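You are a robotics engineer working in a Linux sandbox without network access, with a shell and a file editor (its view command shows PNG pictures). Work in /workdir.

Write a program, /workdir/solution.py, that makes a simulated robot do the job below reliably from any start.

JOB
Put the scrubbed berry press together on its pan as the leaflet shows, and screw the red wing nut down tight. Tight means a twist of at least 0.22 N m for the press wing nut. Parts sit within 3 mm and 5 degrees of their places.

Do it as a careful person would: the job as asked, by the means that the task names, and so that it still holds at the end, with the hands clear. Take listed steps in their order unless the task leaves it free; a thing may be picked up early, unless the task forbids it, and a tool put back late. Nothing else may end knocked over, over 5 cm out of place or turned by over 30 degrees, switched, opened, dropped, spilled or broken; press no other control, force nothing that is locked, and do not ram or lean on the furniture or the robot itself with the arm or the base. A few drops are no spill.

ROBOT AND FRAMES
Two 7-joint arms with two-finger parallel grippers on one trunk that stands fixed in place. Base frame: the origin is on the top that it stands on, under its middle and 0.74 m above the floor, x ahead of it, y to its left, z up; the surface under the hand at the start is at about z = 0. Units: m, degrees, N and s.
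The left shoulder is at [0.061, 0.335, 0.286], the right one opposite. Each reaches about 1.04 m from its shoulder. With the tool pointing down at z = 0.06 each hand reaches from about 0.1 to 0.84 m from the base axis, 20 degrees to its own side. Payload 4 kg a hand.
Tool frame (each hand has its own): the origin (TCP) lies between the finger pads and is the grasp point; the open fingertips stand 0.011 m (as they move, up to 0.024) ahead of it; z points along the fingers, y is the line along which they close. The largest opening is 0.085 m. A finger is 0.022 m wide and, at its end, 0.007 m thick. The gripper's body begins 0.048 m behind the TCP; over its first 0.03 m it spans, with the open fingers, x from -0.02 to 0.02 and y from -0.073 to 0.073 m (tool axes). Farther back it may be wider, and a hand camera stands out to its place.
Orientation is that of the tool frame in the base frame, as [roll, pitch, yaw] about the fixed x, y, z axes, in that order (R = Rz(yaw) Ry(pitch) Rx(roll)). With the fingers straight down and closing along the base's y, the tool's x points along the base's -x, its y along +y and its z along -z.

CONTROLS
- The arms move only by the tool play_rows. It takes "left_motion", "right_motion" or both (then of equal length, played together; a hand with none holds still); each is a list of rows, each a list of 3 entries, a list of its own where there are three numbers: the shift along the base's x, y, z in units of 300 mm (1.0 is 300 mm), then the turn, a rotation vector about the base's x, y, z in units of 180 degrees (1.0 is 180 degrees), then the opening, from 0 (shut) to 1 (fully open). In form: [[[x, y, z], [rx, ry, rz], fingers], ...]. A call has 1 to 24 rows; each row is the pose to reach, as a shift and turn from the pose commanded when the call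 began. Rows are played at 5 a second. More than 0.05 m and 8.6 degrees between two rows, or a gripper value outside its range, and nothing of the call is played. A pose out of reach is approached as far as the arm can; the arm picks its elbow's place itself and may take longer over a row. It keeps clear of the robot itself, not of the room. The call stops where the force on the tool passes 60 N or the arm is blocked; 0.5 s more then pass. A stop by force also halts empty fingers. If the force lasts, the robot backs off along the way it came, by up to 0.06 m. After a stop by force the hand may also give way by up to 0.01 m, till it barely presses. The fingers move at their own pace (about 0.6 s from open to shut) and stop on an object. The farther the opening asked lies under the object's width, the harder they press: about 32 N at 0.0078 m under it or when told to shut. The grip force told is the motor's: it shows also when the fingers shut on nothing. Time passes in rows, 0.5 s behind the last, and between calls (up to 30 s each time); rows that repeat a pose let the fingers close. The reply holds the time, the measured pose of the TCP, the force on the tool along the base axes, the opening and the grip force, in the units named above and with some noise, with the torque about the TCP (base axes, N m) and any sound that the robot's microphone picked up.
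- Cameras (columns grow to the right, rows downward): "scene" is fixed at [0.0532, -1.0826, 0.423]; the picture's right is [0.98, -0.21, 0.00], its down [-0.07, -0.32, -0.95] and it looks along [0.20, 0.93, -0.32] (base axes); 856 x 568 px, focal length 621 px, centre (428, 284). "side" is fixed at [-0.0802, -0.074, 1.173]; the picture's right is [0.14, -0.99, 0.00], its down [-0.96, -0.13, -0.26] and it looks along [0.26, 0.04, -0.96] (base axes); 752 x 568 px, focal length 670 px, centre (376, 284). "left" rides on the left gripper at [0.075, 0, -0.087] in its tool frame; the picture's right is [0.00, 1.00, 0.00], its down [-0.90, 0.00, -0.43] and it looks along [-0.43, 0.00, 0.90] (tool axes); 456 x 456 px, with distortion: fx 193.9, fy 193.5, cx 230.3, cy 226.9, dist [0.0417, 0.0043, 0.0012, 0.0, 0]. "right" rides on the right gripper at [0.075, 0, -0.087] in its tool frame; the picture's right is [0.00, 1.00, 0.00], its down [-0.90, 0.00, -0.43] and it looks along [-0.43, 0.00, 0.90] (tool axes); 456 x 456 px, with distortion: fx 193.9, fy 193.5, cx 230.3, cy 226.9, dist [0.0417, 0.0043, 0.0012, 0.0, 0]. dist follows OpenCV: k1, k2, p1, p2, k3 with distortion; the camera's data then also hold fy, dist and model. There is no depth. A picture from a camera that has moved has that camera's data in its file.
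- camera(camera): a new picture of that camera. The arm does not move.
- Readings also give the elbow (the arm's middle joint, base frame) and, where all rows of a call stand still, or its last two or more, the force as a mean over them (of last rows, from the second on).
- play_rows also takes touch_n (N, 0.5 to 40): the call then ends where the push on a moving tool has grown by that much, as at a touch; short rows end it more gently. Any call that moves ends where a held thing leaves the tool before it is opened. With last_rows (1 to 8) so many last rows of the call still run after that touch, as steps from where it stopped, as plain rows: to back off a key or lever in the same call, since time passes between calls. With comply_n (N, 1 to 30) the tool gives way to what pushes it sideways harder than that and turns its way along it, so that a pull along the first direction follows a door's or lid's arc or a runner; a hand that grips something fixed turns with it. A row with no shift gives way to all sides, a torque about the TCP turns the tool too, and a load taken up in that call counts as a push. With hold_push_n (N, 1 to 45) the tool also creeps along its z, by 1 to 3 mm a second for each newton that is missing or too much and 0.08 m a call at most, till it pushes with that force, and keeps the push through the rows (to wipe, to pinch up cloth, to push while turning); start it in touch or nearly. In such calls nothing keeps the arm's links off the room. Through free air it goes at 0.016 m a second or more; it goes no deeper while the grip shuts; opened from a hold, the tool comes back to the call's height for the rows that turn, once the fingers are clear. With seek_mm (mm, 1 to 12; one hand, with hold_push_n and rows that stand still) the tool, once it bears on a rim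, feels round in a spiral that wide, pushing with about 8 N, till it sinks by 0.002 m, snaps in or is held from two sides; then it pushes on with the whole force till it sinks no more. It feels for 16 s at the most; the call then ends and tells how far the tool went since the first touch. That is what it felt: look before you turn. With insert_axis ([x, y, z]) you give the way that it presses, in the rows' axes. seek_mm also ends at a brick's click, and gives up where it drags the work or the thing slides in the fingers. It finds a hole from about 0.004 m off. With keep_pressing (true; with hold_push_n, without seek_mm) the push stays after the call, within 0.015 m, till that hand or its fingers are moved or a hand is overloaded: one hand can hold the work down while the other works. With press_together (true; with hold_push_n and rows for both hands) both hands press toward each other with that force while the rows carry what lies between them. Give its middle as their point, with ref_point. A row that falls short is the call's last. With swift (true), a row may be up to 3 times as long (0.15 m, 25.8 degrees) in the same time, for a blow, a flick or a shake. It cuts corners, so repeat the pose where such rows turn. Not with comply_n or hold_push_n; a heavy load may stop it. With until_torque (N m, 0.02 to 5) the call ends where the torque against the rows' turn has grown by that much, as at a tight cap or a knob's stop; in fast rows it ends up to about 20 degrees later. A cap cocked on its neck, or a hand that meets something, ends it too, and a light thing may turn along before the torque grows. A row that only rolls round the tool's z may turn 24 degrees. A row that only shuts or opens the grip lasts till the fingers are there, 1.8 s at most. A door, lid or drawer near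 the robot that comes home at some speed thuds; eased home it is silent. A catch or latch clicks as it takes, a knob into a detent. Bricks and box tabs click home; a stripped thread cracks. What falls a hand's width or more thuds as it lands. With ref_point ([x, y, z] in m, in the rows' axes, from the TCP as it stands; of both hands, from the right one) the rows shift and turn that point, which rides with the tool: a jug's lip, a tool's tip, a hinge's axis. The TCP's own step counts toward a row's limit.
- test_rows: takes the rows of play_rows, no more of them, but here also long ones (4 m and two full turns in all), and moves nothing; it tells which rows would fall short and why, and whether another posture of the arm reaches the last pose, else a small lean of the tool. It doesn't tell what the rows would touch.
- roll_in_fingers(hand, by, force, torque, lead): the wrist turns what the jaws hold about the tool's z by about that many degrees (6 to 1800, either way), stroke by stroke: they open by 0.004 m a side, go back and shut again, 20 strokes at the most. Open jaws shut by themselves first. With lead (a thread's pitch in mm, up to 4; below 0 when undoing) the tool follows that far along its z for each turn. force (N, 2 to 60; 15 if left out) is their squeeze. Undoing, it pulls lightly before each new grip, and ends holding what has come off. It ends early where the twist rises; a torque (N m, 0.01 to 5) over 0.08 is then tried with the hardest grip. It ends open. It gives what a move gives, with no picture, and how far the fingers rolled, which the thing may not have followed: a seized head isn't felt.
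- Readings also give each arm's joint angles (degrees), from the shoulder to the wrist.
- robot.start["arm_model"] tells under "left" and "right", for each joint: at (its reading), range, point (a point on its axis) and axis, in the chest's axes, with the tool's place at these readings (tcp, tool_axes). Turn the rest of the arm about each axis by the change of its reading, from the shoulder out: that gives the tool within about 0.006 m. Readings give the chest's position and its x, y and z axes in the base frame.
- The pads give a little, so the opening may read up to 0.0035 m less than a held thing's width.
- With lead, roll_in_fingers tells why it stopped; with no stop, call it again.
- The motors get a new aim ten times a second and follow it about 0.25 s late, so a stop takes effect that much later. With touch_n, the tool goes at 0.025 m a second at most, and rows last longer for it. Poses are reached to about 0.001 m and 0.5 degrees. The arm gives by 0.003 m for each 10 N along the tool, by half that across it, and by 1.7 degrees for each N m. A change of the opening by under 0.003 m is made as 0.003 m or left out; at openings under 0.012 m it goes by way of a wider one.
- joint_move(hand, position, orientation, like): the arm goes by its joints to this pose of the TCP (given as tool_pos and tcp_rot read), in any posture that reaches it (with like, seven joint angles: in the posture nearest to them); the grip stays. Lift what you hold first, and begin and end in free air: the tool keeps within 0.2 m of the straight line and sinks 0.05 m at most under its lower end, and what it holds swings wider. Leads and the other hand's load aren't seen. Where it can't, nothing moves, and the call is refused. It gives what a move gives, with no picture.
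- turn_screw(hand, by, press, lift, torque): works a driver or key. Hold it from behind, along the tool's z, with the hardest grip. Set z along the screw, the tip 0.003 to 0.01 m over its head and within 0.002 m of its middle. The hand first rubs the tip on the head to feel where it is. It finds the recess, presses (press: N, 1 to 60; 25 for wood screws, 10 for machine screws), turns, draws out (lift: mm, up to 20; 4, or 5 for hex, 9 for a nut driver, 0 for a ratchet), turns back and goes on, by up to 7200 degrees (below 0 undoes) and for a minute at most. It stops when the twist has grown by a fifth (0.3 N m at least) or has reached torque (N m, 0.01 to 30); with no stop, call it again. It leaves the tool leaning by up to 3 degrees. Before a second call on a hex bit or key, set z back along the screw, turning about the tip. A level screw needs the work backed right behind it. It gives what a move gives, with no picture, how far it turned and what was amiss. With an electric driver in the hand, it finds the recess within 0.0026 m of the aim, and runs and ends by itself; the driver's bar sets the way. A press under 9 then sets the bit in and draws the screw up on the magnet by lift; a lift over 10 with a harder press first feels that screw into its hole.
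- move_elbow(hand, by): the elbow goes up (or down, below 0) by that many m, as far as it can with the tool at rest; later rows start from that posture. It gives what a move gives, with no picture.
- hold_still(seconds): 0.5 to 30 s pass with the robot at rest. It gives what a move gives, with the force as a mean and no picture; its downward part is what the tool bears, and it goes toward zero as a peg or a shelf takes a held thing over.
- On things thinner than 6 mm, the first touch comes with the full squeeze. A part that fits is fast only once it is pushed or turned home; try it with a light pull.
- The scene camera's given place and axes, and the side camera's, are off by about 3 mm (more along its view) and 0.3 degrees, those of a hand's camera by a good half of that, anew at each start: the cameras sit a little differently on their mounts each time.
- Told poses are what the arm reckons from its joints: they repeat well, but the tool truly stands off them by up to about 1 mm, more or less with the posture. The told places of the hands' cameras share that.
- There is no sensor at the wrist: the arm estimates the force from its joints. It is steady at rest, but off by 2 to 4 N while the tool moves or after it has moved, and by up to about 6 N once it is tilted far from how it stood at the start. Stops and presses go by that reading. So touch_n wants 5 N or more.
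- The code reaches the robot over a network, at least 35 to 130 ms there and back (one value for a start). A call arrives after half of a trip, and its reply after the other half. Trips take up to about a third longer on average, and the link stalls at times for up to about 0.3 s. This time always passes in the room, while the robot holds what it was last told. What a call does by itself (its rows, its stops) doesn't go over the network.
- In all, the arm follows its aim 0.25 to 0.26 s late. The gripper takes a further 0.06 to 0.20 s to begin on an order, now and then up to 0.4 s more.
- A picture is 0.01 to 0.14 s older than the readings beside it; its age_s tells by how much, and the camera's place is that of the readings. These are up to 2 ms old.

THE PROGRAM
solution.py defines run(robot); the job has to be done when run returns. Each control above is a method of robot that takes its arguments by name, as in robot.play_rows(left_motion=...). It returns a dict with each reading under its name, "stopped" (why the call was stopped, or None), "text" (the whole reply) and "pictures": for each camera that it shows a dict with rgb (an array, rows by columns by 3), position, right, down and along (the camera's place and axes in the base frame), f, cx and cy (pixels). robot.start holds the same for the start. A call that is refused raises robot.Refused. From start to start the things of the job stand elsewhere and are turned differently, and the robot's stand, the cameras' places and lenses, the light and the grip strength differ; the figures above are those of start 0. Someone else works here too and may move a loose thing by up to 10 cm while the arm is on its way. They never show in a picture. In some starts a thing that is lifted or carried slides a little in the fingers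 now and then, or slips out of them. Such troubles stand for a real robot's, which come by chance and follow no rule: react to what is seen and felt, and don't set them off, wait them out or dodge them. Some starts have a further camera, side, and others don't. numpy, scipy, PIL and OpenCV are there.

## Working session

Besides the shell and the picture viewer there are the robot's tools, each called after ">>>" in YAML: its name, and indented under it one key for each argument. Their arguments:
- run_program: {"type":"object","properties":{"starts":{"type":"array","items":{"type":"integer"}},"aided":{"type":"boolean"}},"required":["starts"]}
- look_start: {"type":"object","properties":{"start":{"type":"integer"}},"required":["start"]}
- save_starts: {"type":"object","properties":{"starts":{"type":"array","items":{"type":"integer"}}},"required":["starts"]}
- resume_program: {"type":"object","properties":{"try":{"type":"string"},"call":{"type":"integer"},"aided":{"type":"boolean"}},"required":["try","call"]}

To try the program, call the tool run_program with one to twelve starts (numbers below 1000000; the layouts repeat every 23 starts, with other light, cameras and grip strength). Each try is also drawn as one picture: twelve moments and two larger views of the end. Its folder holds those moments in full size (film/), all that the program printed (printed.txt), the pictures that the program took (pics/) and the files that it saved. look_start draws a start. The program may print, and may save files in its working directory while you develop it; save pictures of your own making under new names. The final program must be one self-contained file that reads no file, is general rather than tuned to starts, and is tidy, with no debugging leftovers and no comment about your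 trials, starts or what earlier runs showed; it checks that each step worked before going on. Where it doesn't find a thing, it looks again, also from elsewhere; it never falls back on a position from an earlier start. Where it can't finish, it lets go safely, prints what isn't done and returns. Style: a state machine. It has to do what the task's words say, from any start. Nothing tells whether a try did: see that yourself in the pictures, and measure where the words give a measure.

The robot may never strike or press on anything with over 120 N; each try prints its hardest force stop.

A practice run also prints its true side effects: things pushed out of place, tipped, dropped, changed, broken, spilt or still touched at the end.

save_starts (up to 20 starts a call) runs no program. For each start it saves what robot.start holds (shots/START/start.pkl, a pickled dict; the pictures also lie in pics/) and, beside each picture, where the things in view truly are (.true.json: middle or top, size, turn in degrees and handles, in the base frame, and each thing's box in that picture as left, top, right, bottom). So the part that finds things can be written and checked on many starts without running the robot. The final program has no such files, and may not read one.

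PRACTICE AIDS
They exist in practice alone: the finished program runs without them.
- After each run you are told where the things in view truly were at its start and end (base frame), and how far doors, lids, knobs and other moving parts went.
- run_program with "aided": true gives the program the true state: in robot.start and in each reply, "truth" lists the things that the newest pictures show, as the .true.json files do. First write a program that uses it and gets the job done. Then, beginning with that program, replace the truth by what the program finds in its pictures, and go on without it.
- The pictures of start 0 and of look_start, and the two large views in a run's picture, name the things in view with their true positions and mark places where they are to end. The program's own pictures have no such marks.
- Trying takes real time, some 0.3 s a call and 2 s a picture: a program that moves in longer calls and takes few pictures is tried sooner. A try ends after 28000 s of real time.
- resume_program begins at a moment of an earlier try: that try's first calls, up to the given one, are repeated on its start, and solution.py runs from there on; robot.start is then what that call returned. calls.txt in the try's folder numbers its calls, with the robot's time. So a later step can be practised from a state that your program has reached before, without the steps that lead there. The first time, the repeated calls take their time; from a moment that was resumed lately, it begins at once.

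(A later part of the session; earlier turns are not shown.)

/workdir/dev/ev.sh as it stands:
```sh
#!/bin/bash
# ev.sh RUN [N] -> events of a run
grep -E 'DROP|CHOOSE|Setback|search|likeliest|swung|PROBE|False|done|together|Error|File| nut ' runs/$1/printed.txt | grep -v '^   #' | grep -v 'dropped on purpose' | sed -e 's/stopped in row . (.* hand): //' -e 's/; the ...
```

>>> run_program:
  starts: [37,42,46,49,50,51,52,53,54,55,56,57]
  aided: true

```text
start 37: the program ran to its end; ended at 1810 s after 919 calls; force stops 0; side effects: none; picture: runs/028_start37/film.png
truly, at the start (base frame, m): outlet strainer middle [0.395, -0.216, 0.018], turned 74.0 degrees; drain plate middle [0.188, -0.225, 0.01], turned 135.0 degrees; wooden press plate middle [0.27, -0.452, 0.015], turned 104.0 degrees; spacer block middle [0.414, -0.289, 0.011], turned 3.0 degrees; spacer block middle [0.572, -0.279, 0.011], turned 18.0 degrees; spacer block middle [0.124, -0.078, 0.011], turned -95.0 degrees; thrust collar middle [0.374, -0.478, 0.005], turned 164.0 degrees; oak stave middle [0.106, 0.237, 0.054], turned -88.0 degrees; oak stave middle [0.152, 0.239, 0.054], turned -88.0 degrees; oak stave middle [0.198, 0.241, 0.054], turned -88.0 degrees; oak stave middle [0.244, 0.243, 0.054], turned -88.0 degrees; oak stave middle [0.109, 0.171, 0.054], turned -88.0 degrees; oak stave middle [0.155, 0.173, 0.054], turned -88.0 degrees; oak stave middle [0.201, 0.175, 0.054], turned -88.0 degrees; oak stave middle [0.247, 0.177, 0.054], turned -88.0 degrees; basket hoop middle [0.388, 0.412, 0.022], turned -146.0 degrees
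truly, at the end (base frame, m): outlet strainer middle [0.174, -0.025, 0.061], turned -32.0 degrees; drain plate middle [0.264, -0.025, 0.065], turned 119.0 degrees; wooden press plate middle [0.264, -0.025, 0.074], turned 164.0 degrees; spacer block middle [0.265, -0.025, 0.1], turned 48.0 degrees; spacer block middle [0.265, -0.024, 0.122], turned 78.0 degrees; spacer block middle [0.265, -0.026, 0.144], turned -64.0 degrees; thrust collar middle [0.265, -0.024, 0.16], turned -136.0 degrees; oak stave middle [0.304, -0.065, 0.103], turned 45.0 degrees; oak stave middle [0.265, -0.081, 0.103], turned 0.0 degrees; oak stave middle [0.209, -0.025, 0.103], turned -90.0 degrees; oak stave middle [0.225, -0.064, 0.103], turned -45.0 degrees; oak stave middle [0.225, 0.014, 0.103], turned 45.0 degrees; oak stave middle [0.321, -0.025, 0.103], turned -90.0 degrees; oak stave middle [0.304, 0.015, 0.103], turned -45.0 degrees; oak stave middle [0.265, 0.031, 0.103], turned -180.0 degrees; basket hoop middle [0.265, -0.026, 0.155], turned 90.0 degrees

start 42: the program ran to its end; ended at 1967 s after 925 calls; force stops 0; side effects: none; picture: runs/028_start42/film.png
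truly, at the start (base frame, m): outlet strainer middle [0.198, 0.075, 0.018], turned -39.0 degrees; drain plate middle [0.089, -0.121, 0.01], turned 27.0 degrees; wooden press plate middle [0.227, -0.278, 0.015], turned -161.0 degrees; spacer block middle [0.626, -0.143, 0.011], turned 163.0 degrees; spacer block middle [0.493, 0.006, 0.011], turned 169.0 degrees; spacer block middle [0.128, 0.168, 0.011], turned 176.0 degrees; thrust collar middle [0.41, -0.187, 0.005], turned -94.0 degrees; oak stave middle [0.189, 0.444, 0.054], turned -91.0 degrees; oak stave middle [0.235, 0.443, 0.054], turned -91.0 degrees; oak stave middle [0.281, 0.442, 0.054], turned -91.0 degrees; oak stave middle [0.327, 0.441, 0.054], turned -91.0 degrees; oak stave middle [0.188, 0.378, 0.054], turned -91.0 degrees; oak stave middle [0.234, 0.377, 0.054], turned -91.0 degrees; oak stave middle [0.28, 0.376, 0.054], turned -91.0 degrees; oak stave middle [0.326, 0.375, 0.054], turned -91.0 degrees; basket hoop middle [0.274, 0.598, 0.022], turned -79.0 degrees
truly, at the end (base frame, m): outlet strainer middle [0.225, 0.175, 0.061], turned 131.0 degrees; drain plate middle [0.315, 0.175, 0.065], turned -46.0 degrees; wooden press plate middle [0.315, 0.176, 0.074], turned -171.0 degrees; spacer block middle [0.315, 0.176, 0.122], turned -163.0 degrees; spacer block middle [0.315, 0.176, 0.1], turned -164.0 degrees; spacer block middle [0.316, 0.175, 0.144], turned 161.0 degrees; thrust collar middle [0.315, 0.175, 0.16], turned 176.0 degrees; oak stave middle [0.355, 0.214, 0.103], turned 135.0 degrees; oak stave middle [0.275, 0.214, 0.103], turned 45.0 degrees; oak stave middle [0.371, 0.175, 0.103], turned 90.0 degrees; oak stave middle [0.355, 0.135, 0.103], turned -135.0 degrees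; oak stave middle [0.315, 0.23, 0.103], turned -180.0 degrees; oak stave middle [0.259, 0.175, 0.103], turned -90.0 degrees; oak stave middle [0.275, 0.136, 0.103], turned -45.0 degrees; oak stave middle [0.315, 0.119, 0.103], turned 0.0 degrees; basket hoop middle [0.314, 0.174, 0.155], turned 90.0 degrees

start 46: the program ran to its end; ended at 1976 s after 1029 calls; force stops 0; side effects: none; picture: runs/028_start46/film.png
truly, at the start (base frame, m): outlet strainer middle [0.116, -0.115, 0.018], turned -11.0 degrees; drain plate middle [0.23, -0.389, 0.01], turned -20.0 degrees; wooden press plate middle [0.192, -0.564, 0.015], turned 39.0 degrees; spacer block middle [0.468, -0.235, 0.011], turned -9.0 degrees; spacer block middle [0.437, -0.318, 0.011], turned -116.0 degrees; spacer block middle [0.349, -0.556, 0.011], turned -2.0 degrees; thrust collar middle [0.143, -0.203, 0.005], turned 23.0 degrees; oak stave middle [0.197, 0.141, 0.054], turned -98.0 degrees; oak stave middle [0.243, 0.135, 0.054], turned -98.0 degrees; oak stave middle [0.288, 0.128, 0.054], turned -98.0 degrees; oak stave middle [0.334, 0.122, 0.054], turned -98.0 degrees; oak stave middle [0.188, 0.075, 0.054], turned -98.0 degrees; oak stave middle [0.234, 0.069, 0.054], turned -98.0 degrees; oak stave middle [0.279, 0.063, 0.054], turned -98.0 degrees; oak stave middle [0.325, 0.057, 0.054], turned -98.0 degrees; basket hoop middle [0.286, 0.307, 0.022], turned -79.0 degrees
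truly, at the end (base frame, m): outlet strainer middle [0.225, -0.125, 0.061], turned 169.0 degrees; drain plate middle [0.314, -0.126, 0.065], turned -41.0 degrees; wooden press plate middle [0.314, -0.126, 0.074], turned -11.0 degrees; spacer block middle [0.315, -0.124, 0.122], turned 46.0 degrees; spacer block middle [0.315, -0.125, 0.1], turned -70.0 degrees; spacer block middle [0.314, -0.126, 0.144], turned 62.0 degrees; thrust collar middle [0.143, -0.203, 0.005], turned 23.0 degrees; oak stave middle [0.371, -0.125, 0.103], turned -91.0 degrees; oak stave middle [0.355, -0.165, 0.103], turned 45.0 degrees; oak stave middle [0.275, -0.164, 0.103], turned 135.0 degrees; oak stave middle [0.353, -0.088, 0.116], turned -45.0 degrees; oak stave middle [0.315, -0.181, 0.103], turned 180.0 degrees; oak stave middle [0.35, -0.098, 0.11], turned 137.0 degrees; oak stave middle [0.26, -0.184, 0.068], turned -134.0 degrees; oak stave middle [0.115, -0.114, 0.005], turned -92.0 degrees; basket hoop middle [0.286, 0.307, 0.022], turned -79.0 degrees

start 49: the program ran to its end; ended at 1322 s after 618 calls; force stops 0; side effects: none; picture: runs/028_start49/film.png
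truly, at the start (base frame, m): outlet strainer middle [0.439, -0.308, 0.018], turned 55.0 degrees; drain plate middle [0.152, -0.012, 0.01], turned 16.0 degrees; wooden press plate middle [0.274, -0.279, 0.015], turned 176.0 degrees; spacer block middle [0.447, -0.162, 0.011], turned -21.0 degrees; spacer block middle [0.104, -0.127, 0.011], turned 95.0 degrees; spacer block middle [0.345, -0.518, 0.011], turned -53.0 degrees; thrust collar middle [0.194, -0.165, 0.005], turned 70.0 degrees; oak stave middle [0.327, 0.184, 0.054], turned -76.0 degrees; oak stave middle [0.372, 0.195, 0.054], turned -76.0 degrees; oak stave middle [0.417, 0.205, 0.054], turned -76.0 degrees; oak stave middle [0.461, 0.216, 0.054], turned -76.0 degrees; oak stave middle [0.343, 0.12, 0.054], turned -76.0 degrees; oak stave middle [0.387, 0.13, 0.054], turned -76.0 degrees; oak stave middle [0.432, 0.141, 0.054], turned -76.0 degrees; oak stave middle [0.477, 0.152, 0.054], turned -76.0 degrees; basket hoop middle [0.31, 0.385, 0.022], turned -127.0 degrees
truly, at the end (base frame, m): outlet strainer middle [0.225, -0.075, 0.061], turned -50.0 degrees; drain plate middle [0.315, -0.076, 0.065], turned 44.0 degrees; wooden press plate middle [0.315, -0.076, 0.074], turned -167.0 degrees; spacer block middle [0.315, -0.075, 0.1], turned 9.0 degrees; spacer block middle [0.314, -0.075, 0.122], turned -12.0 degrees; spacer block middle [0.314, -0.075, 0.144], turned 17.0 degrees; thrust collar middle [0.194, -0.165, 0.005], turned 70.0 degrees; oak stave middle [0.355, -0.036, 0.103], turned -45.0 degrees; oak stave middle [0.315, -0.019, 0.103], turned 180.0 degrees; oak stave middle [0.355, -0.115, 0.103], turned -135.0 degrees; oak stave middle [0.314, -0.131, 0.103], turned -180.0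 degrees; oak stave middle [0.259, -0.075, 0.103], turned -90.0 degrees; oak stave middle [0.43, 0.034, 0.005], turned 48.0 degrees; oak stave middle [0.371, -0.075, 0.103], turned 90.0 degrees; oak stave middle [0.275, -0.115, 0.103], turned 135.0 degrees; basket hoop middle [0.31, 0.385, 0.022], turned -127.0 degrees

start 50: the program ran to its end; ended at 2036 s after 999 calls; force stops 0; side effects: none; picture: runs/028_start50/film.png
truly, at the start (base frame, m): outlet strainer middle [0.279, -0.146, 0.018], turned 86.0 degrees; drain plate middle [0.117, -0.125, 0.01], turned 106.0 degrees; wooden press plate middle [0.377, -0.184, 0.015], turned -141.0 degrees; spacer block middle [0.473, 0.007, 0.011], turned 174.0 degrees; spacer block middle [0.095, 0.064, 0.011], turned 90.0 degrees; spacer block middle [0.652, -0.042, 0.011], turned -65.0 degrees; thrust collar middle [0.276, -0.002, 0.005], turned 159.0 degrees; oak stave middle [0.351, 0.402, 0.054], turned -122.0 degrees; oak stave middle [0.39, 0.377, 0.054], turned -122.0 degrees; oak stave middle [0.429, 0.353, 0.054], turned -122.0 degrees; oak stave middle [0.468, 0.328, 0.054], turned -122.0 degrees; oak stave middle [0.316, 0.346, 0.054], turned -122.0 degrees; oak stave middle [0.355, 0.322, 0.054], turned -122.0 degrees; oak stave middle [0.394, 0.297, 0.054], turned -122.0 degrees; oak stave middle [0.433, 0.273, 0.054], turned -122.0 degrees; basket hoop middle [0.202, 0.58, 0.022], turned -35.0 degrees
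truly, at the end (base frame, m): outlet strainer middle [0.225, 0.175, 0.061], turned -140.0 degrees; drain plate middle [0.315, 0.175, 0.065], turned 46.0 degrees; wooden press plate middle [0.315, 0.174, 0.074], turned -127.0 degrees; spacer block middle [0.314, 0.175, 0.1], turned -171.0 degrees; spacer block middle [0.314, 0.174, 0.144], turned 60.0 degrees; spacer block middle [0.315, 0.174, 0.122], turned -6.0 degrees; thrust collar middle [0.316, 0.175, 0.16], turned 158.0 degrees; oak stave middle [0.352, 0.138, 0.103], turned -135.0 degrees; oak stave middle [0.275, 0.214, 0.103], turned -135.0 degrees; oak stave middle [0.315, 0.119, 0.103], turned 180.0 degrees; oak stave middle [0.259, 0.175, 0.103], turned 90.0 degrees; oak stave middle [0.355, 0.214, 0.103], turned 135.0 degrees; oak stave middle [0.371, 0.174, 0.103], turned 90.0 degrees; oak stave middle [0.278, 0.138, 0.103], turned 135.0 degrees; oak stave middle [0.315, 0.231, 0.103], turned 0.0 degrees; basket hoop middle [0.315, 0.175, 0.155], turned 90.0 degrees

start 51: the program ran to its end; ended at 1898 s after 875 calls; force stops 0; side effects: none; picture: runs/028_start51/film.png
truly, at the start (base frame, m): outlet strainer middle [0.477, 0.058, 0.018], turned 63.0 degrees; drain plate middle [0.06, -0.195, 0.01], turned 84.0 degrees; wooden press plate middle [0.369, -0.35, 0.015], turned 43.0 degrees; spacer block middle [0.333, -0.186, 0.011], turned -112.0 degrees; spacer block middle [0.189, 0.001, 0.011], turned -167.0 degrees; spacer block middle [0.229, -0.1, 0.011], turned -180.0 degrees; thrust collar middle [0.418, -0.113, 0.005], turned 163.0 degrees; oak stave middle [0.334, 0.313, 0.054], turned -92.0 degrees; oak stave middle [0.38, 0.312, 0.054], turned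 -92.0 degrees; oak stave middle [0.426, 0.31, 0.054], turned -92.0 degrees; oak stave middle [0.472, 0.309, 0.054], turned -92.0 degrees; oak stave middle [0.332, 0.247, 0.054], turned -92.0 degrees; oak stave middle [0.378, 0.246, 0.054], turned -92.0 degrees; oak stave middle [0.424, 0.244, 0.054], turned -92.0 degrees; oak stave middle [0.47, 0.243, 0.054], turned -92.0 degrees; basket hoop middle [0.207, 0.549, 0.022], turned 119.0 degrees
truly, at the end (base frame, m): outlet strainer middle [0.225, 0.076, 0.061], turned -79.0 degrees; drain plate middle [0.315, 0.075, 0.065], turned -9.0 degrees; wooden press plate middle [0.316, 0.074, 0.074], turned 73.0 degrees; spacer block middle [0.315, 0.075, 0.1], turned -97.0 degrees; spacer block middle [0.315, 0.075, 0.144], turned -152.0 degrees; spacer block middle [0.315, 0.075, 0.122], turned 165.0 degrees; thrust collar middle [0.316, 0.075, 0.16], turned 134.0 degrees; oak stave middle [0.315, 0.131, 0.103], turned 180.0 degrees; oak stave middle [0.355, 0.035, 0.103], turned -135.0 degrees; oak stave middle [0.275, 0.035, 0.103], turned 135.0 degrees; oak stave middle [0.371, 0.075, 0.103], turned -90.0 degrees; oak stave middle [0.354, 0.114, 0.103], turned 135.0 degrees; oak stave middle [0.315, 0.019, 0.103], turned 180.0 degrees; oak stave middle [0.259, 0.075, 0.103], turned -90.0 degrees; oak stave middle [0.276, 0.114, 0.103], turned 45.0 degrees; basket hoop middle [0.316, 0.074, 0.155], turned -90.0 degrees

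start 52: the program ran to its end; ended at 1123 s after 534 calls; force stops 0; side effects: none; picture: runs/028_start52/film.png
truly, at the start (base frame, m): outlet strainer middle [0.043, -0.17, 0.018], turned 40.0 degrees; drain plate middle [0.276, -0.125, 0.01], turned -162.0 degrees; wooden press plate middle [0.224, -0.327, 0.015], turned 99.0 degrees; spacer block middle [0.07, 0.077, 0.011], turned -79.0 degrees; spacer block middle [0.333, -0.341, 0.011], turned 44.0 degrees; spacer block middle [0.441, -0.108, 0.011], turned -7.0 degrees; thrust collar middle [0.411, -0.269, 0.005], turned 8.0 degrees; oak stave middle [0.17, 0.283, 0.054], turned -84.0 degrees; oak stave middle [0.216, 0.288, 0.054], turned -84.0 degrees; oak stave middle [0.262, 0.293, 0.054], turned -84.0 degrees; oak stave middle [0.308, 0.298, 0.054], turned -84.0 degrees; oak stave middle [0.178, 0.217, 0.054], turned -84.0 degrees; oak stave middle [0.223, 0.222, 0.054], turned -84.0 degrees; oak stave middle [0.269, 0.227, 0.054], turned -84.0 degrees; oak stave middle [0.315, 0.232, 0.054], turned -84.0 degrees; basket hoop middle [0.334, 0.444, 0.022], turned 57.0 degrees
truly, at the end (base frame, m): outlet strainer middle [0.224, 0.075, 0.061], turned -126.0 degrees; drain plate middle [0.315, 0.075, 0.065], turned -117.0 degrees; wooden press plate middle [0.315, 0.075, 0.074], turned 99.0 degrees; spacer block middle [0.315, 0.074, 0.144], turned -124.0 degrees; spacer block middle [0.315, 0.075, 0.1], turned 29.0 degrees; spacer block middle [0.314, 0.075, 0.122], turned 7.0 degrees; thrust collar middle [0.411, -0.269, 0.005], turned 8.0 degrees; oak stave middle [0.354, 0.114, 0.103], turned -45.0 degrees; oak stave middle [0.354, 0.035, 0.103], turned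 -135.0 degrees; oak stave middle [0.316, 0.131, 0.103], turned 180.0 degrees; oak stave middle [0.315, 0.019, 0.103], turned 0.0 degrees; oak stave middle [0.371, 0.075, 0.103], turned -90.0 degrees; oak stave middle [0.259, 0.075, 0.103], turned -90.0 degrees; oak stave middle [0.275, 0.035, 0.103], turned -45.0 degrees; oak stave middle [0.379, 0.213, 0.017], turned -117.0 degrees; basket hoop middle [0.334, 0.444, 0.022], turned 57.0 degrees

start 53: the program ran to its end; ended at 1900 s after 1062 calls; force stops 0; side effects: none; picture: runs/028_start53/film.png
truly, at the start (base frame, m): outlet strainer middle [0.279, -0.235, 0.018], turned 163.0 degrees; drain plate middle [0.139, -0.195, 0.01], turned -56.0 degrees; wooden press plate middle [0.141, -0.473, 0.015], turned 91.0 degrees; spacer block middle [0.154, 0.072, 0.011], turned -96.0 degrees; spacer block middle [0.443, -0.183, 0.011], turned -56.0 degrees; spacer block middle [0.464, -0.361, 0.011], turned -25.0 degrees; thrust collar middle [0.252, -0.313, 0.005], turned -139.0 degrees; oak stave middle [0.295, 0.123, 0.054], turned -83.0 degrees; oak stave middle [0.341, 0.129, 0.054], turned -83.0 degrees; oak stave middle [0.387, 0.134, 0.054], turned -83.0 degrees; oak stave middle [0.432, 0.14, 0.054], turned -83.0 degrees; oak stave middle [0.303, 0.058, 0.054], turned -83.0 degrees; oak stave middle [0.349, 0.063, 0.054], turned -83.0 degrees; oak stave middle [0.395, 0.069, 0.054], turned -83.0 degrees; oak stave middle [0.44, 0.074, 0.054], turned -83.0 degrees; basket hoop middle [0.327, 0.388, 0.022], turned 71.0 degrees
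truly, at the end (base frame, m): outlet strainer middle [0.224, -0.075, 0.061], turned -62.0 degrees; drain plate middle [0.316, -0.076, 0.065], turned -38.0 degrees; wooden press plate middle [0.316, -0.076, 0.074], turned 75.0 degrees; spacer block middle [0.316, -0.076, 0.144], turned -113.0 degrees; spacer block middle [0.316, -0.075, 0.122], turned -22.0 degrees; spacer block middle [0.315, -0.076, 0.1], turned -68.0 degrees; thrust collar middle [0.252, -0.313, 0.005], turned -139.0 degrees; oak stave middle [0.255, -0.075, 0.103], turned -90.0 degrees; oak stave middle [0.315, -0.131, 0.103], turned 180.0 degrees; oak stave middle [0.357, -0.117, 0.103], turned -135.0 degrees; oak stave middle [0.375, -0.075, 0.103], turned -90.0 degrees; oak stave middle [0.354, -0.036, 0.103], turned -45.0 degrees; oak stave middle [0.275, -0.115, 0.103], turned -45.0 degrees; oak stave middle [0.294, -0.016, 0.076], turned 147.0 degrees; oak stave middle [0.382, -0.435, 0.005], turned -150.0 degrees; basket hoop middle [0.327, 0.388, 0.022], turned 71.0 degrees

start 54: the program ran to its end; ended at 2764 s after 1298 calls; force stops 0; side effects: none; picture: runs/028_start54/film.png
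truly, at the start (base frame, m): outlet strainer middle [0.201, -0.152, 0.018], turned 162.0 degrees; drain plate middle [0.162, -0.048, 0.01], turned 39.0 degrees; wooden press plate middle [0.352, -0.438, 0.015], turned 174.0 degrees; spacer block middle [0.47, -0.109, 0.011], turned 51.0 degrees; spacer block middle [0.521, -0.234, 0.011], turned 150.0 degrees; spacer block middle [0.428, 0.069, 0.011], turned 55.0 degrees; thrust collar middle [0.409, -0.286, 0.005], turned 8.0 degrees; oak stave middle [0.135, 0.254, 0.054], turned -89.0 degrees; oak stave middle [0.181, 0.255, 0.054], turned -89.0 degrees; oak stave middle [0.227, 0.256, 0.054], turned -89.0 degrees; oak stave middle [0.273, 0.257, 0.054], turned -89.0 degrees; oak stave middle [0.136, 0.188, 0.054], turned -89.0 degrees; oak stave middle [0.182, 0.189, 0.054], turned -89.0 degrees; oak stave middle [0.228, 0.19, 0.054], turned -89.0 degrees; oak stave middle [0.274, 0.191, 0.054], turned -89.0 degrees; basket hoop middle [0.434, 0.348, 0.022], turned -116.0 degrees
truly, at the end (base frame, m): outlet strainer middle [0.224, -0.025, 0.061], turned 71.0 degrees; drain plate middle [0.315, -0.026, 0.065], turned 41.0 degrees; wooden press plate middle [0.315, -0.025, 0.074], turned 130.0 degrees; spacer block middle [0.315, -0.026, 0.122], turned 95.0 degrees; spacer block middle [0.316, -0.025, 0.1], turned 179.0 degrees; spacer block middle [0.315, -0.026, 0.144], turned 40.0 degrees; thrust collar middle [0.315, -0.025, 0.16], turned 53.0 degrees; oak stave middle [0.354, 0.015, 0.103], turned 135.0 degrees; oak stave middle [0.355, -0.064, 0.103], turned 45.0 degrees; oak stave middle [0.315, -0.081, 0.103], turned 180.0 degrees; oak stave middle [0.275, -0.065, 0.103], turned -45.0 degrees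; oak stave middle [0.371, -0.026, 0.103], turned -90.0 degrees; oak stave middle [0.276, 0.015, 0.103], turned 45.0 degrees; oak stave middle [0.315, 0.031, 0.103], turned 180.0 degrees; oak stave middle [0.259, -0.025, 0.103], turned -90.0 degrees; basket hoop middle [0.315, -0.025, 0.155], turned 90.0 degrees

start 55: the program ran to its end; ended at 2341 s after 1155 calls; force stops 0; side effects: none; picture: runs/028_start55/film.png
truly, at the start (base frame, m): outlet strainer middle [0.295, -0.41, 0.018], turned 120.0 degrees; drain plate middle [0.278, -0.276, 0.01], turned -35.0 degrees; wooden press plate middle [0.589, -0.309, 0.015], turned 123.0 degrees; spacer block middle [0.471, -0.489, 0.011], turned -54.0 degrees; spacer block middle [0.139, -0.196, 0.011], turned -97.0 degrees; spacer block middle [0.304, -0.603, 0.011], turned 104.0 degrees; thrust collar middle [0.433, -0.209, 0.005], turned 96.0 degrees; oak stave middle [0.166, 0.128, 0.054], turned -73.0 degrees; oak stave middle [0.21, 0.141, 0.054], turned -73.0 degrees; oak stave middle [0.254, 0.155, 0.054], turned -73.0 degrees; oak stave middle [0.298, 0.168, 0.054], turned -73.0 degrees; oak stave middle [0.185, 0.065, 0.054], turned -73.0 degrees; oak stave middle [0.229, 0.078, 0.054], turned -73.0 degrees; oak stave middle [0.273, 0.091, 0.054], turned -73.0 degrees; oak stave middle [0.317, 0.105, 0.054], turned -73.0 degrees; basket hoop middle [0.363, 0.316, 0.022], turned 29.0 degrees
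truly, at the end (base frame, m): outlet strainer middle [0.224, -0.075, 0.061], turned -135.0 degrees; drain plate middle [0.314, -0.076, 0.065], turned 14.0 degrees; wooden press plate middle [0.315, -0.076, 0.074], turned 152.0 degrees; spacer block middle [0.315, -0.075, 0.122], turned 6.0 degrees; spacer block middle [0.316, -0.075, 0.1], turned -72.0 degrees; spacer block middle [0.315, -0.075, 0.144], turned -151.0 degrees; thrust collar middle [0.315, -0.075, 0.16], turned 125.0 degrees; oak stave middle [0.315, -0.019, 0.103], turned -179.0 degrees; oak stave middle [0.355, -0.114, 0.103], turned -135.0 degrees; oak stave middle [0.378, -0.051, 0.104], turned -51.0 degrees; oak stave middle [0.278, -0.113, 0.103], turned -45.0 degrees; oak stave middle [0.315, -0.131, 0.103], turned 180.0 degrees; oak stave middle [0.263, -0.075, 0.103], turned -90.0 degrees; oak stave middle [0.277, -0.037, 0.103], turned 45.0 degrees; oak stave middle [0.367, -0.078, 0.103], turned -90.0 degrees; basket hoop middle [0.313, -0.075, 0.155], turned -90.0 degrees

start 56: the program ran to its end; ended at 987 s after 489 calls; force stops 0; side effects: none; picture: runs/028_start56/film.png
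truly, at the start (base frame, m): outlet strainer middle [0.147, 0.054, 0.018], turned 105.0 degrees; drain plate middle [0.172, -0.156, 0.01], turned 8.0 degrees; wooden press plate middle [0.241, -0.555, 0.015], turned 115.0 degrees; spacer block middle [0.547, -0.33, 0.011], turned 154.0 degrees; spacer block middle [0.297, -0.365, 0.011], turned -140.0 degrees; spacer block middle [0.188, -0.379, 0.011], turned -70.0 degrees; thrust collar middle [0.43, -0.474, 0.005], turned 125.0 degrees; oak stave middle [0.174, 0.215, 0.054], turned -91.0 degrees; oak stave middle [0.22, 0.214, 0.054], turned -91.0 degrees; oak stave middle [0.266, 0.213, 0.054], turned -91.0 degrees; oak stave middle [0.312, 0.212, 0.054], turned -91.0 degrees; oak stave middle [0.173, 0.149, 0.054], turned -91.0 degrees; oak stave middle [0.219, 0.148, 0.054], turned -91.0 degrees; oak stave middle [0.265, 0.147, 0.054], turned -91.0 degrees; oak stave middle [0.311, 0.146, 0.054], turned -91.0 degrees; basket hoop middle [0.403, 0.333, 0.022], turned 87.0 degrees
truly, at the end (base frame, m): outlet strainer middle [0.225, -0.075, 0.061], turned -75.0 degrees; drain plate middle [0.315, -0.075, 0.065], turned 7.0 degrees; wooden press plate middle [0.315, -0.076, 0.074], turned -155.0 degrees; spacer block middle [0.315, -0.076, 0.1], turned -145.0 degrees; spacer block middle [0.316, -0.076, 0.122], turned -108.0 degrees; spacer block middle [0.316, -0.075, 0.144], turned -70.0 degrees; thrust collar middle [0.43, -0.474, 0.005], turned 125.0 degrees; oak stave middle [0.371, -0.075, 0.103], turned -90.0 degrees; oak stave middle [0.315, -0.131, 0.103], turned 180.0 degrees; oak stave middle [0.355, -0.114, 0.103], turned -135.0 degrees; oak stave middle [0.354, -0.035, 0.103], turned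 -45.0 degrees; oak stave middle [0.132, 0.257, 0.005], turned 166.0 degrees; oak stave middle [0.276, -0.115, 0.103], turned -45.0 degrees; oak stave middle [0.259, -0.076, 0.103], turned -90.0 degrees; oak stave middle [0.315, -0.019, 0.103], turned 180.0 degrees; basket hoop middle [0.403, 0.333, 0.022], turned 87.0 degrees

start 57: the program ran to its end; ended at 1811 s after 869 calls; force stops 0; side effects: none; picture: runs/028_start57/film.png
truly, at the start (base frame, m): outlet strainer middle [0.448, -0.142, 0.018], turned -162.0 degrees; drain plate middle [0.18, -0.311, 0.01], turned 178.0 degrees; wooden press plate middle [0.409, -0.539, 0.015], turned -115.0 degrees; spacer block middle [0.105, -0.068, 0.011], turned -144.0 degrees; spacer block middle [0.215, -0.505, 0.011], turned 44.0 degrees; spacer block middle [0.316, -0.398, 0.011], turned -44.0 degrees; thrust collar middle [0.321, -0.249, 0.005], turned 5.0 degrees; oak stave middle [0.139, 0.095, 0.054], turned -75.0 degrees; oak stave middle [0.183, 0.107, 0.054], turned -75.0 degrees; oak stave middle [0.228, 0.119, 0.054], turned -75.0 degrees; oak stave middle [0.272, 0.131, 0.054], turned -75.0 degrees; oak stave middle [0.156, 0.031, 0.054], turned -75.0 degrees; oak stave middle [0.201, 0.044, 0.054], turned -75.0 degrees; oak stave middle [0.245, 0.056, 0.054], turned -75.0 degrees; oak stave middle [0.29, 0.068, 0.054], turned -75.0 degrees; basket hoop middle [0.358, 0.266, 0.022], turned 96.0 degrees
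truly, at the end (base frame, m): outlet strainer middle [0.175, -0.125, 0.061], turned -41.0 degrees; drain plate middle [0.264, -0.125, 0.065], turned -168.0 degrees; wooden press plate middle [0.265, -0.124, 0.074], turned -10.0 degrees; spacer block middle [0.264, -0.125, 0.144], turned -114.0 degrees; spacer block middle [0.265, -0.125, 0.122], turned 119.0 degrees; spacer block middle [0.265, -0.125, 0.1], turned 16.0 degrees; thrust collar middle [0.264, -0.125, 0.16], turned 34.0 degrees; oak stave middle [0.225, -0.165, 0.103], turned 135.0 degrees; oak stave middle [0.304, -0.085, 0.103], turned -45.0 degrees; oak stave middle [0.321, -0.125, 0.103], turned -90.0 degrees; oak stave middle [0.225, -0.086, 0.103], turned -135.0 degrees; oak stave middle [0.265, -0.069, 0.103], turned 180.0 degrees; oak stave middle [0.265, -0.182, 0.103], turned 180.0 degrees; oak stave middle [0.305, -0.164, 0.103], turned -135.0 degrees; oak stave middle [0.209, -0.126, 0.103], turned -90.0 degrees; basket hoop middle [0.265, -0.126, 0.155], turned -90.0 degrees
```

```bash
cd /workdir; cat > dev/e2.sh <<'E'
#!/bin/bash
/workdir/dev/ev.sh $1 400 | grep -v "CHOOSE.* [0-9]* \(left\|right\) .* tilt 0 to\| nut [0-9]\|found wing\|sight wing nut True\|release wing" | uniq -c | sed 's/^ *1 //' | cut -c1-${3:-140} | head -${2:-45}
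E
chmod +x dev/e2.sh; for s in 49 52 56; do echo == $s; dev/e2.sh 028_start$s 32; done
```

```text
== 49
@63 CHOOSE drain plate ASIDE right grip 3 course 0.0 tilt 0 to tilt 0 cost 1.2 [152.3, -12.1]
@68 sight drain plate False [0.05, 147.0] [0.0, 0.0]
Setback in approach: the drain plate is not where it was
@78 likeliest [(0.72, 306, 0), (0.06, 527, 0)]
@78 search drain plate [196.3, -89.7, 10.0] tilt 0 err [0.3, 0.3, 0.0] tilt 0
@78 CHOOSE spacer ASIDE right grip 1 course 0.0 tilt 0 to tilt 0 cost 0.8 [104.9, -126.8]
@103 CHOOSE drain plate ASIDE left grip 5 course 0.002 tilt 0 to tilt 0 cost 2.3 [196.3, -89.7]
      2 Setback in carry: no way leads there
Setback in grasp: the held thing left the tool
@337 likeliest [(0.89, 405, 90), (0.79, 510, 90), (0.17, 411, 0), (0.16, 404, 0), (0.13, 413, 7)]
@337 search stave [430.2, 34.7, 5.0] tilt 90 err [0.2, 0.7, 0.0] tilt 90
@348 DROP 0.04 [-0.5, 0.1, 0.0, 0.4, 0.5, -1.5] racked 6
@359 likeliest [(0.87, 404, 90), (0.84, 442, 97), (0.29, 530, 0), (0.23, 369, 8), (0.14, 396, 7)]
@359 search stave [391.3, 281.1, 5.0] tilt 90 err [0.3, 0.1, 0.0] tilt 90
@369 DROP 0.03 [2.2, 0.7, 0.0, 1.4, 1.1, 0.6] racked 5
@380 likeliest [(0.79, 485, 115), (0.6, 477, 115), (0.59, 457, 103), (0.56, 491, 135), (0.47, 403, 86)]
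@380 search stave [445.0, 101.4, 35.9] tilt 115 err [-0.0, 0.4, -0.1] tilt 115
@380 CHOOSE stave ASIDE right grip 17 course 0.0 tilt 115 to tilt 0 cost 1.1 [437.7, 143.8]
@397 swung [0.7, -0.0, -0.4, -0.0, 0.2, -0.0] sup 0.79 tilt 0.1 err [-0.4, 1.2, -0.4] tilt 0
@401 swung [-0.6, -0.0, -0.4, 0.0, -0.0, 0.0] sup 0.7 tilt 0.1 err [0.5, 1.2, 0.0] tilt 0
@545 CHOOSE stave ASIDE left grip 7 course 0.0 tilt 90 to tilt 0 cost 1.5 [368.5, 239.4]
@562 swung [-1.1, 0.0, -0.9, -0.0, -1.3, 0.0] sup 0.53 tilt 1.4 err [-0.3, -0.4, -1.4] tilt 1
@565 swung [-0.5, 0.0, 0.5, -0.0, -0.1, 0.0] sup 0.53 tilt 0.2 err [0.3, 0.3, -1.7] tilt 0
     14 Setback in choose: no grip on the stave
Not done. Not in place: 1 x stave, 1 x hoop, 1 x collar, 1 x wing nut.
== 52
@273 DROP 0.04 [4.4, -1.6, 0.0, -2.9, 3.8, -0.9] racked 6
@284 likeliest [(0.86, 468, 102), (0.86, 467, 102), (0.17, 436, 8), (0.17, 429, 1), (0.17, 423, 8)]
@284 search stave [378.4, 213.0, 15.5] tilt 102 err [-0.6, 0.0, -1.5] tilt 102
@349 DROP 0.1 [2.6, -0.6, 0.0, 0.6, 1.5, -0.1] racked 3
@360 likeliest [(0.74, 485, 108), (0.71, 483, 105), (0.7, 480, 104), (0.6, 466, 99), (0.29, 400, 1)]
@360 search stave [279.9, 347.1, 19.2] tilt 108 err [-0.1, 0.1, -0.8] tilt 108
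@360 CHOOSE stave ASIDE right grip 10 course 0.0 tilt 108 to tilt 90 cost 0.8 [290.3, 303.2]
@375 swung [-0.3, 0.0, 0.3, 0.0, 0.7, 0.0] sup 0.81 tilt 89.1 err [0.6, -0.0, -1.0] tilt 90
@377 swung [1.1, -0.0, -0.3, -0.0, -1.3, -0.0] sup 0.81 tilt 91.4 err [0.4, -0.0, -1.4] tilt 91
@438 CHOOSE stave ASIDE left grip 22 course 0.0 tilt 90 to tilt 90 cost 0.8 [266.6, -205.2]
@454 swung [-0.8, 0.0, 1.1, -0.0, 0.1, -0.0] sup 0.79 tilt 89.9 err [0.8, 0.2, -0.6] tilt 90
@458 swung [0.1, 0.0, -0.2, -0.0, -0.6, 0.0] sup 0.81 tilt 90.7 err [1.0, -0.7, -1.6] tilt 90
@468 CHOOSE stave ASIDE left grip 6 course 0.0 tilt 90 to tilt 0 cost 0.8 [385.5, -166.0]
@484 swung [-0.9, -0.0, 0.6, 0.0, -0.1, -0.0] sup 0.84 tilt 0.4 err [-0.1, 0.3, -2.3] tilt 0
@486 swung [-0.6, -0.0, 0.5, 0.0, -0.1, -0.0] sup 0.87 tilt 0.1 err [-1.1, -0.5, -2.2] tilt 0
     14 Setback in choose: no grip on the stave
Not done. Not in place: 1 x stave, 1 x hoop, 1 x collar, 1 x wing nut.
== 56
@223 DROP 0.06 [2.1, 0.3, 0.0, 0.5, 0.9, -0.9] racked 8
@234 likeliest [(0.66, 518, 36), (0.59, 560, 38), (0.56, 495, 89), (0.55, 499, 83), (0.53, 560, 38)]
@234 search stave [313.2, 167.2, 59.8] tilt 36 err [2.2, 4.2, 5.8] tilt 37
@234 CHOOSE stave ASIDE right grip 19 course 0.0 tilt 36 to tilt 90 cost 1.0 [311.5, 139.5]
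@249 swung [18.4, -0.0, -15.8, -0.0, 17.4, -0.0] sup 0.82 tilt 107.4 err [2.1, -1.6, -3.9] tilt 92
@251 swung [-0.1, 0.0, 0.0, 0.0, -0.1, -0.0] sup 0.8 tilt 90.0 err [1.0, -0.4, -4.1] tilt 74
@323 DROP 0.1 [-5.3, -0.2, 0.0, 1.0, 5.7, 1.5] racked 5
@334 likeliest [(0.86, 388, 90), (0.73, 458, 91), (0.73, 458, 90), (0.73, 457, 91), (0.26, 495, 0)]
@334 search stave [133.6, 257.5, 5.0] tilt 90 err [1.6, 0.5, 0.0] tilt 90
@442 CHOOSE stave 12 right grip 3 course 0.0 tilt 90 to tilt 0 cost 1.4 [605.6, -400.3]
@459 swung [-0.2, 0.0, -0.4, 0.0, 0.3, 0.0] sup 0.85 tilt 0.3 err [2.0, 0.2, -1.6] tilt 0
@463 swung [0.0, 0.0, -0.4, 0.0, 0.0, -0.0] sup 0.89 tilt 0.2 err [2.2, -0.3, -0.8] tilt 0
     14 Setback in choose: no grip on the stave
Not done. Not in place: 1 x stave, 1 x hoop, 1 x collar, 1 x wing nut.
```

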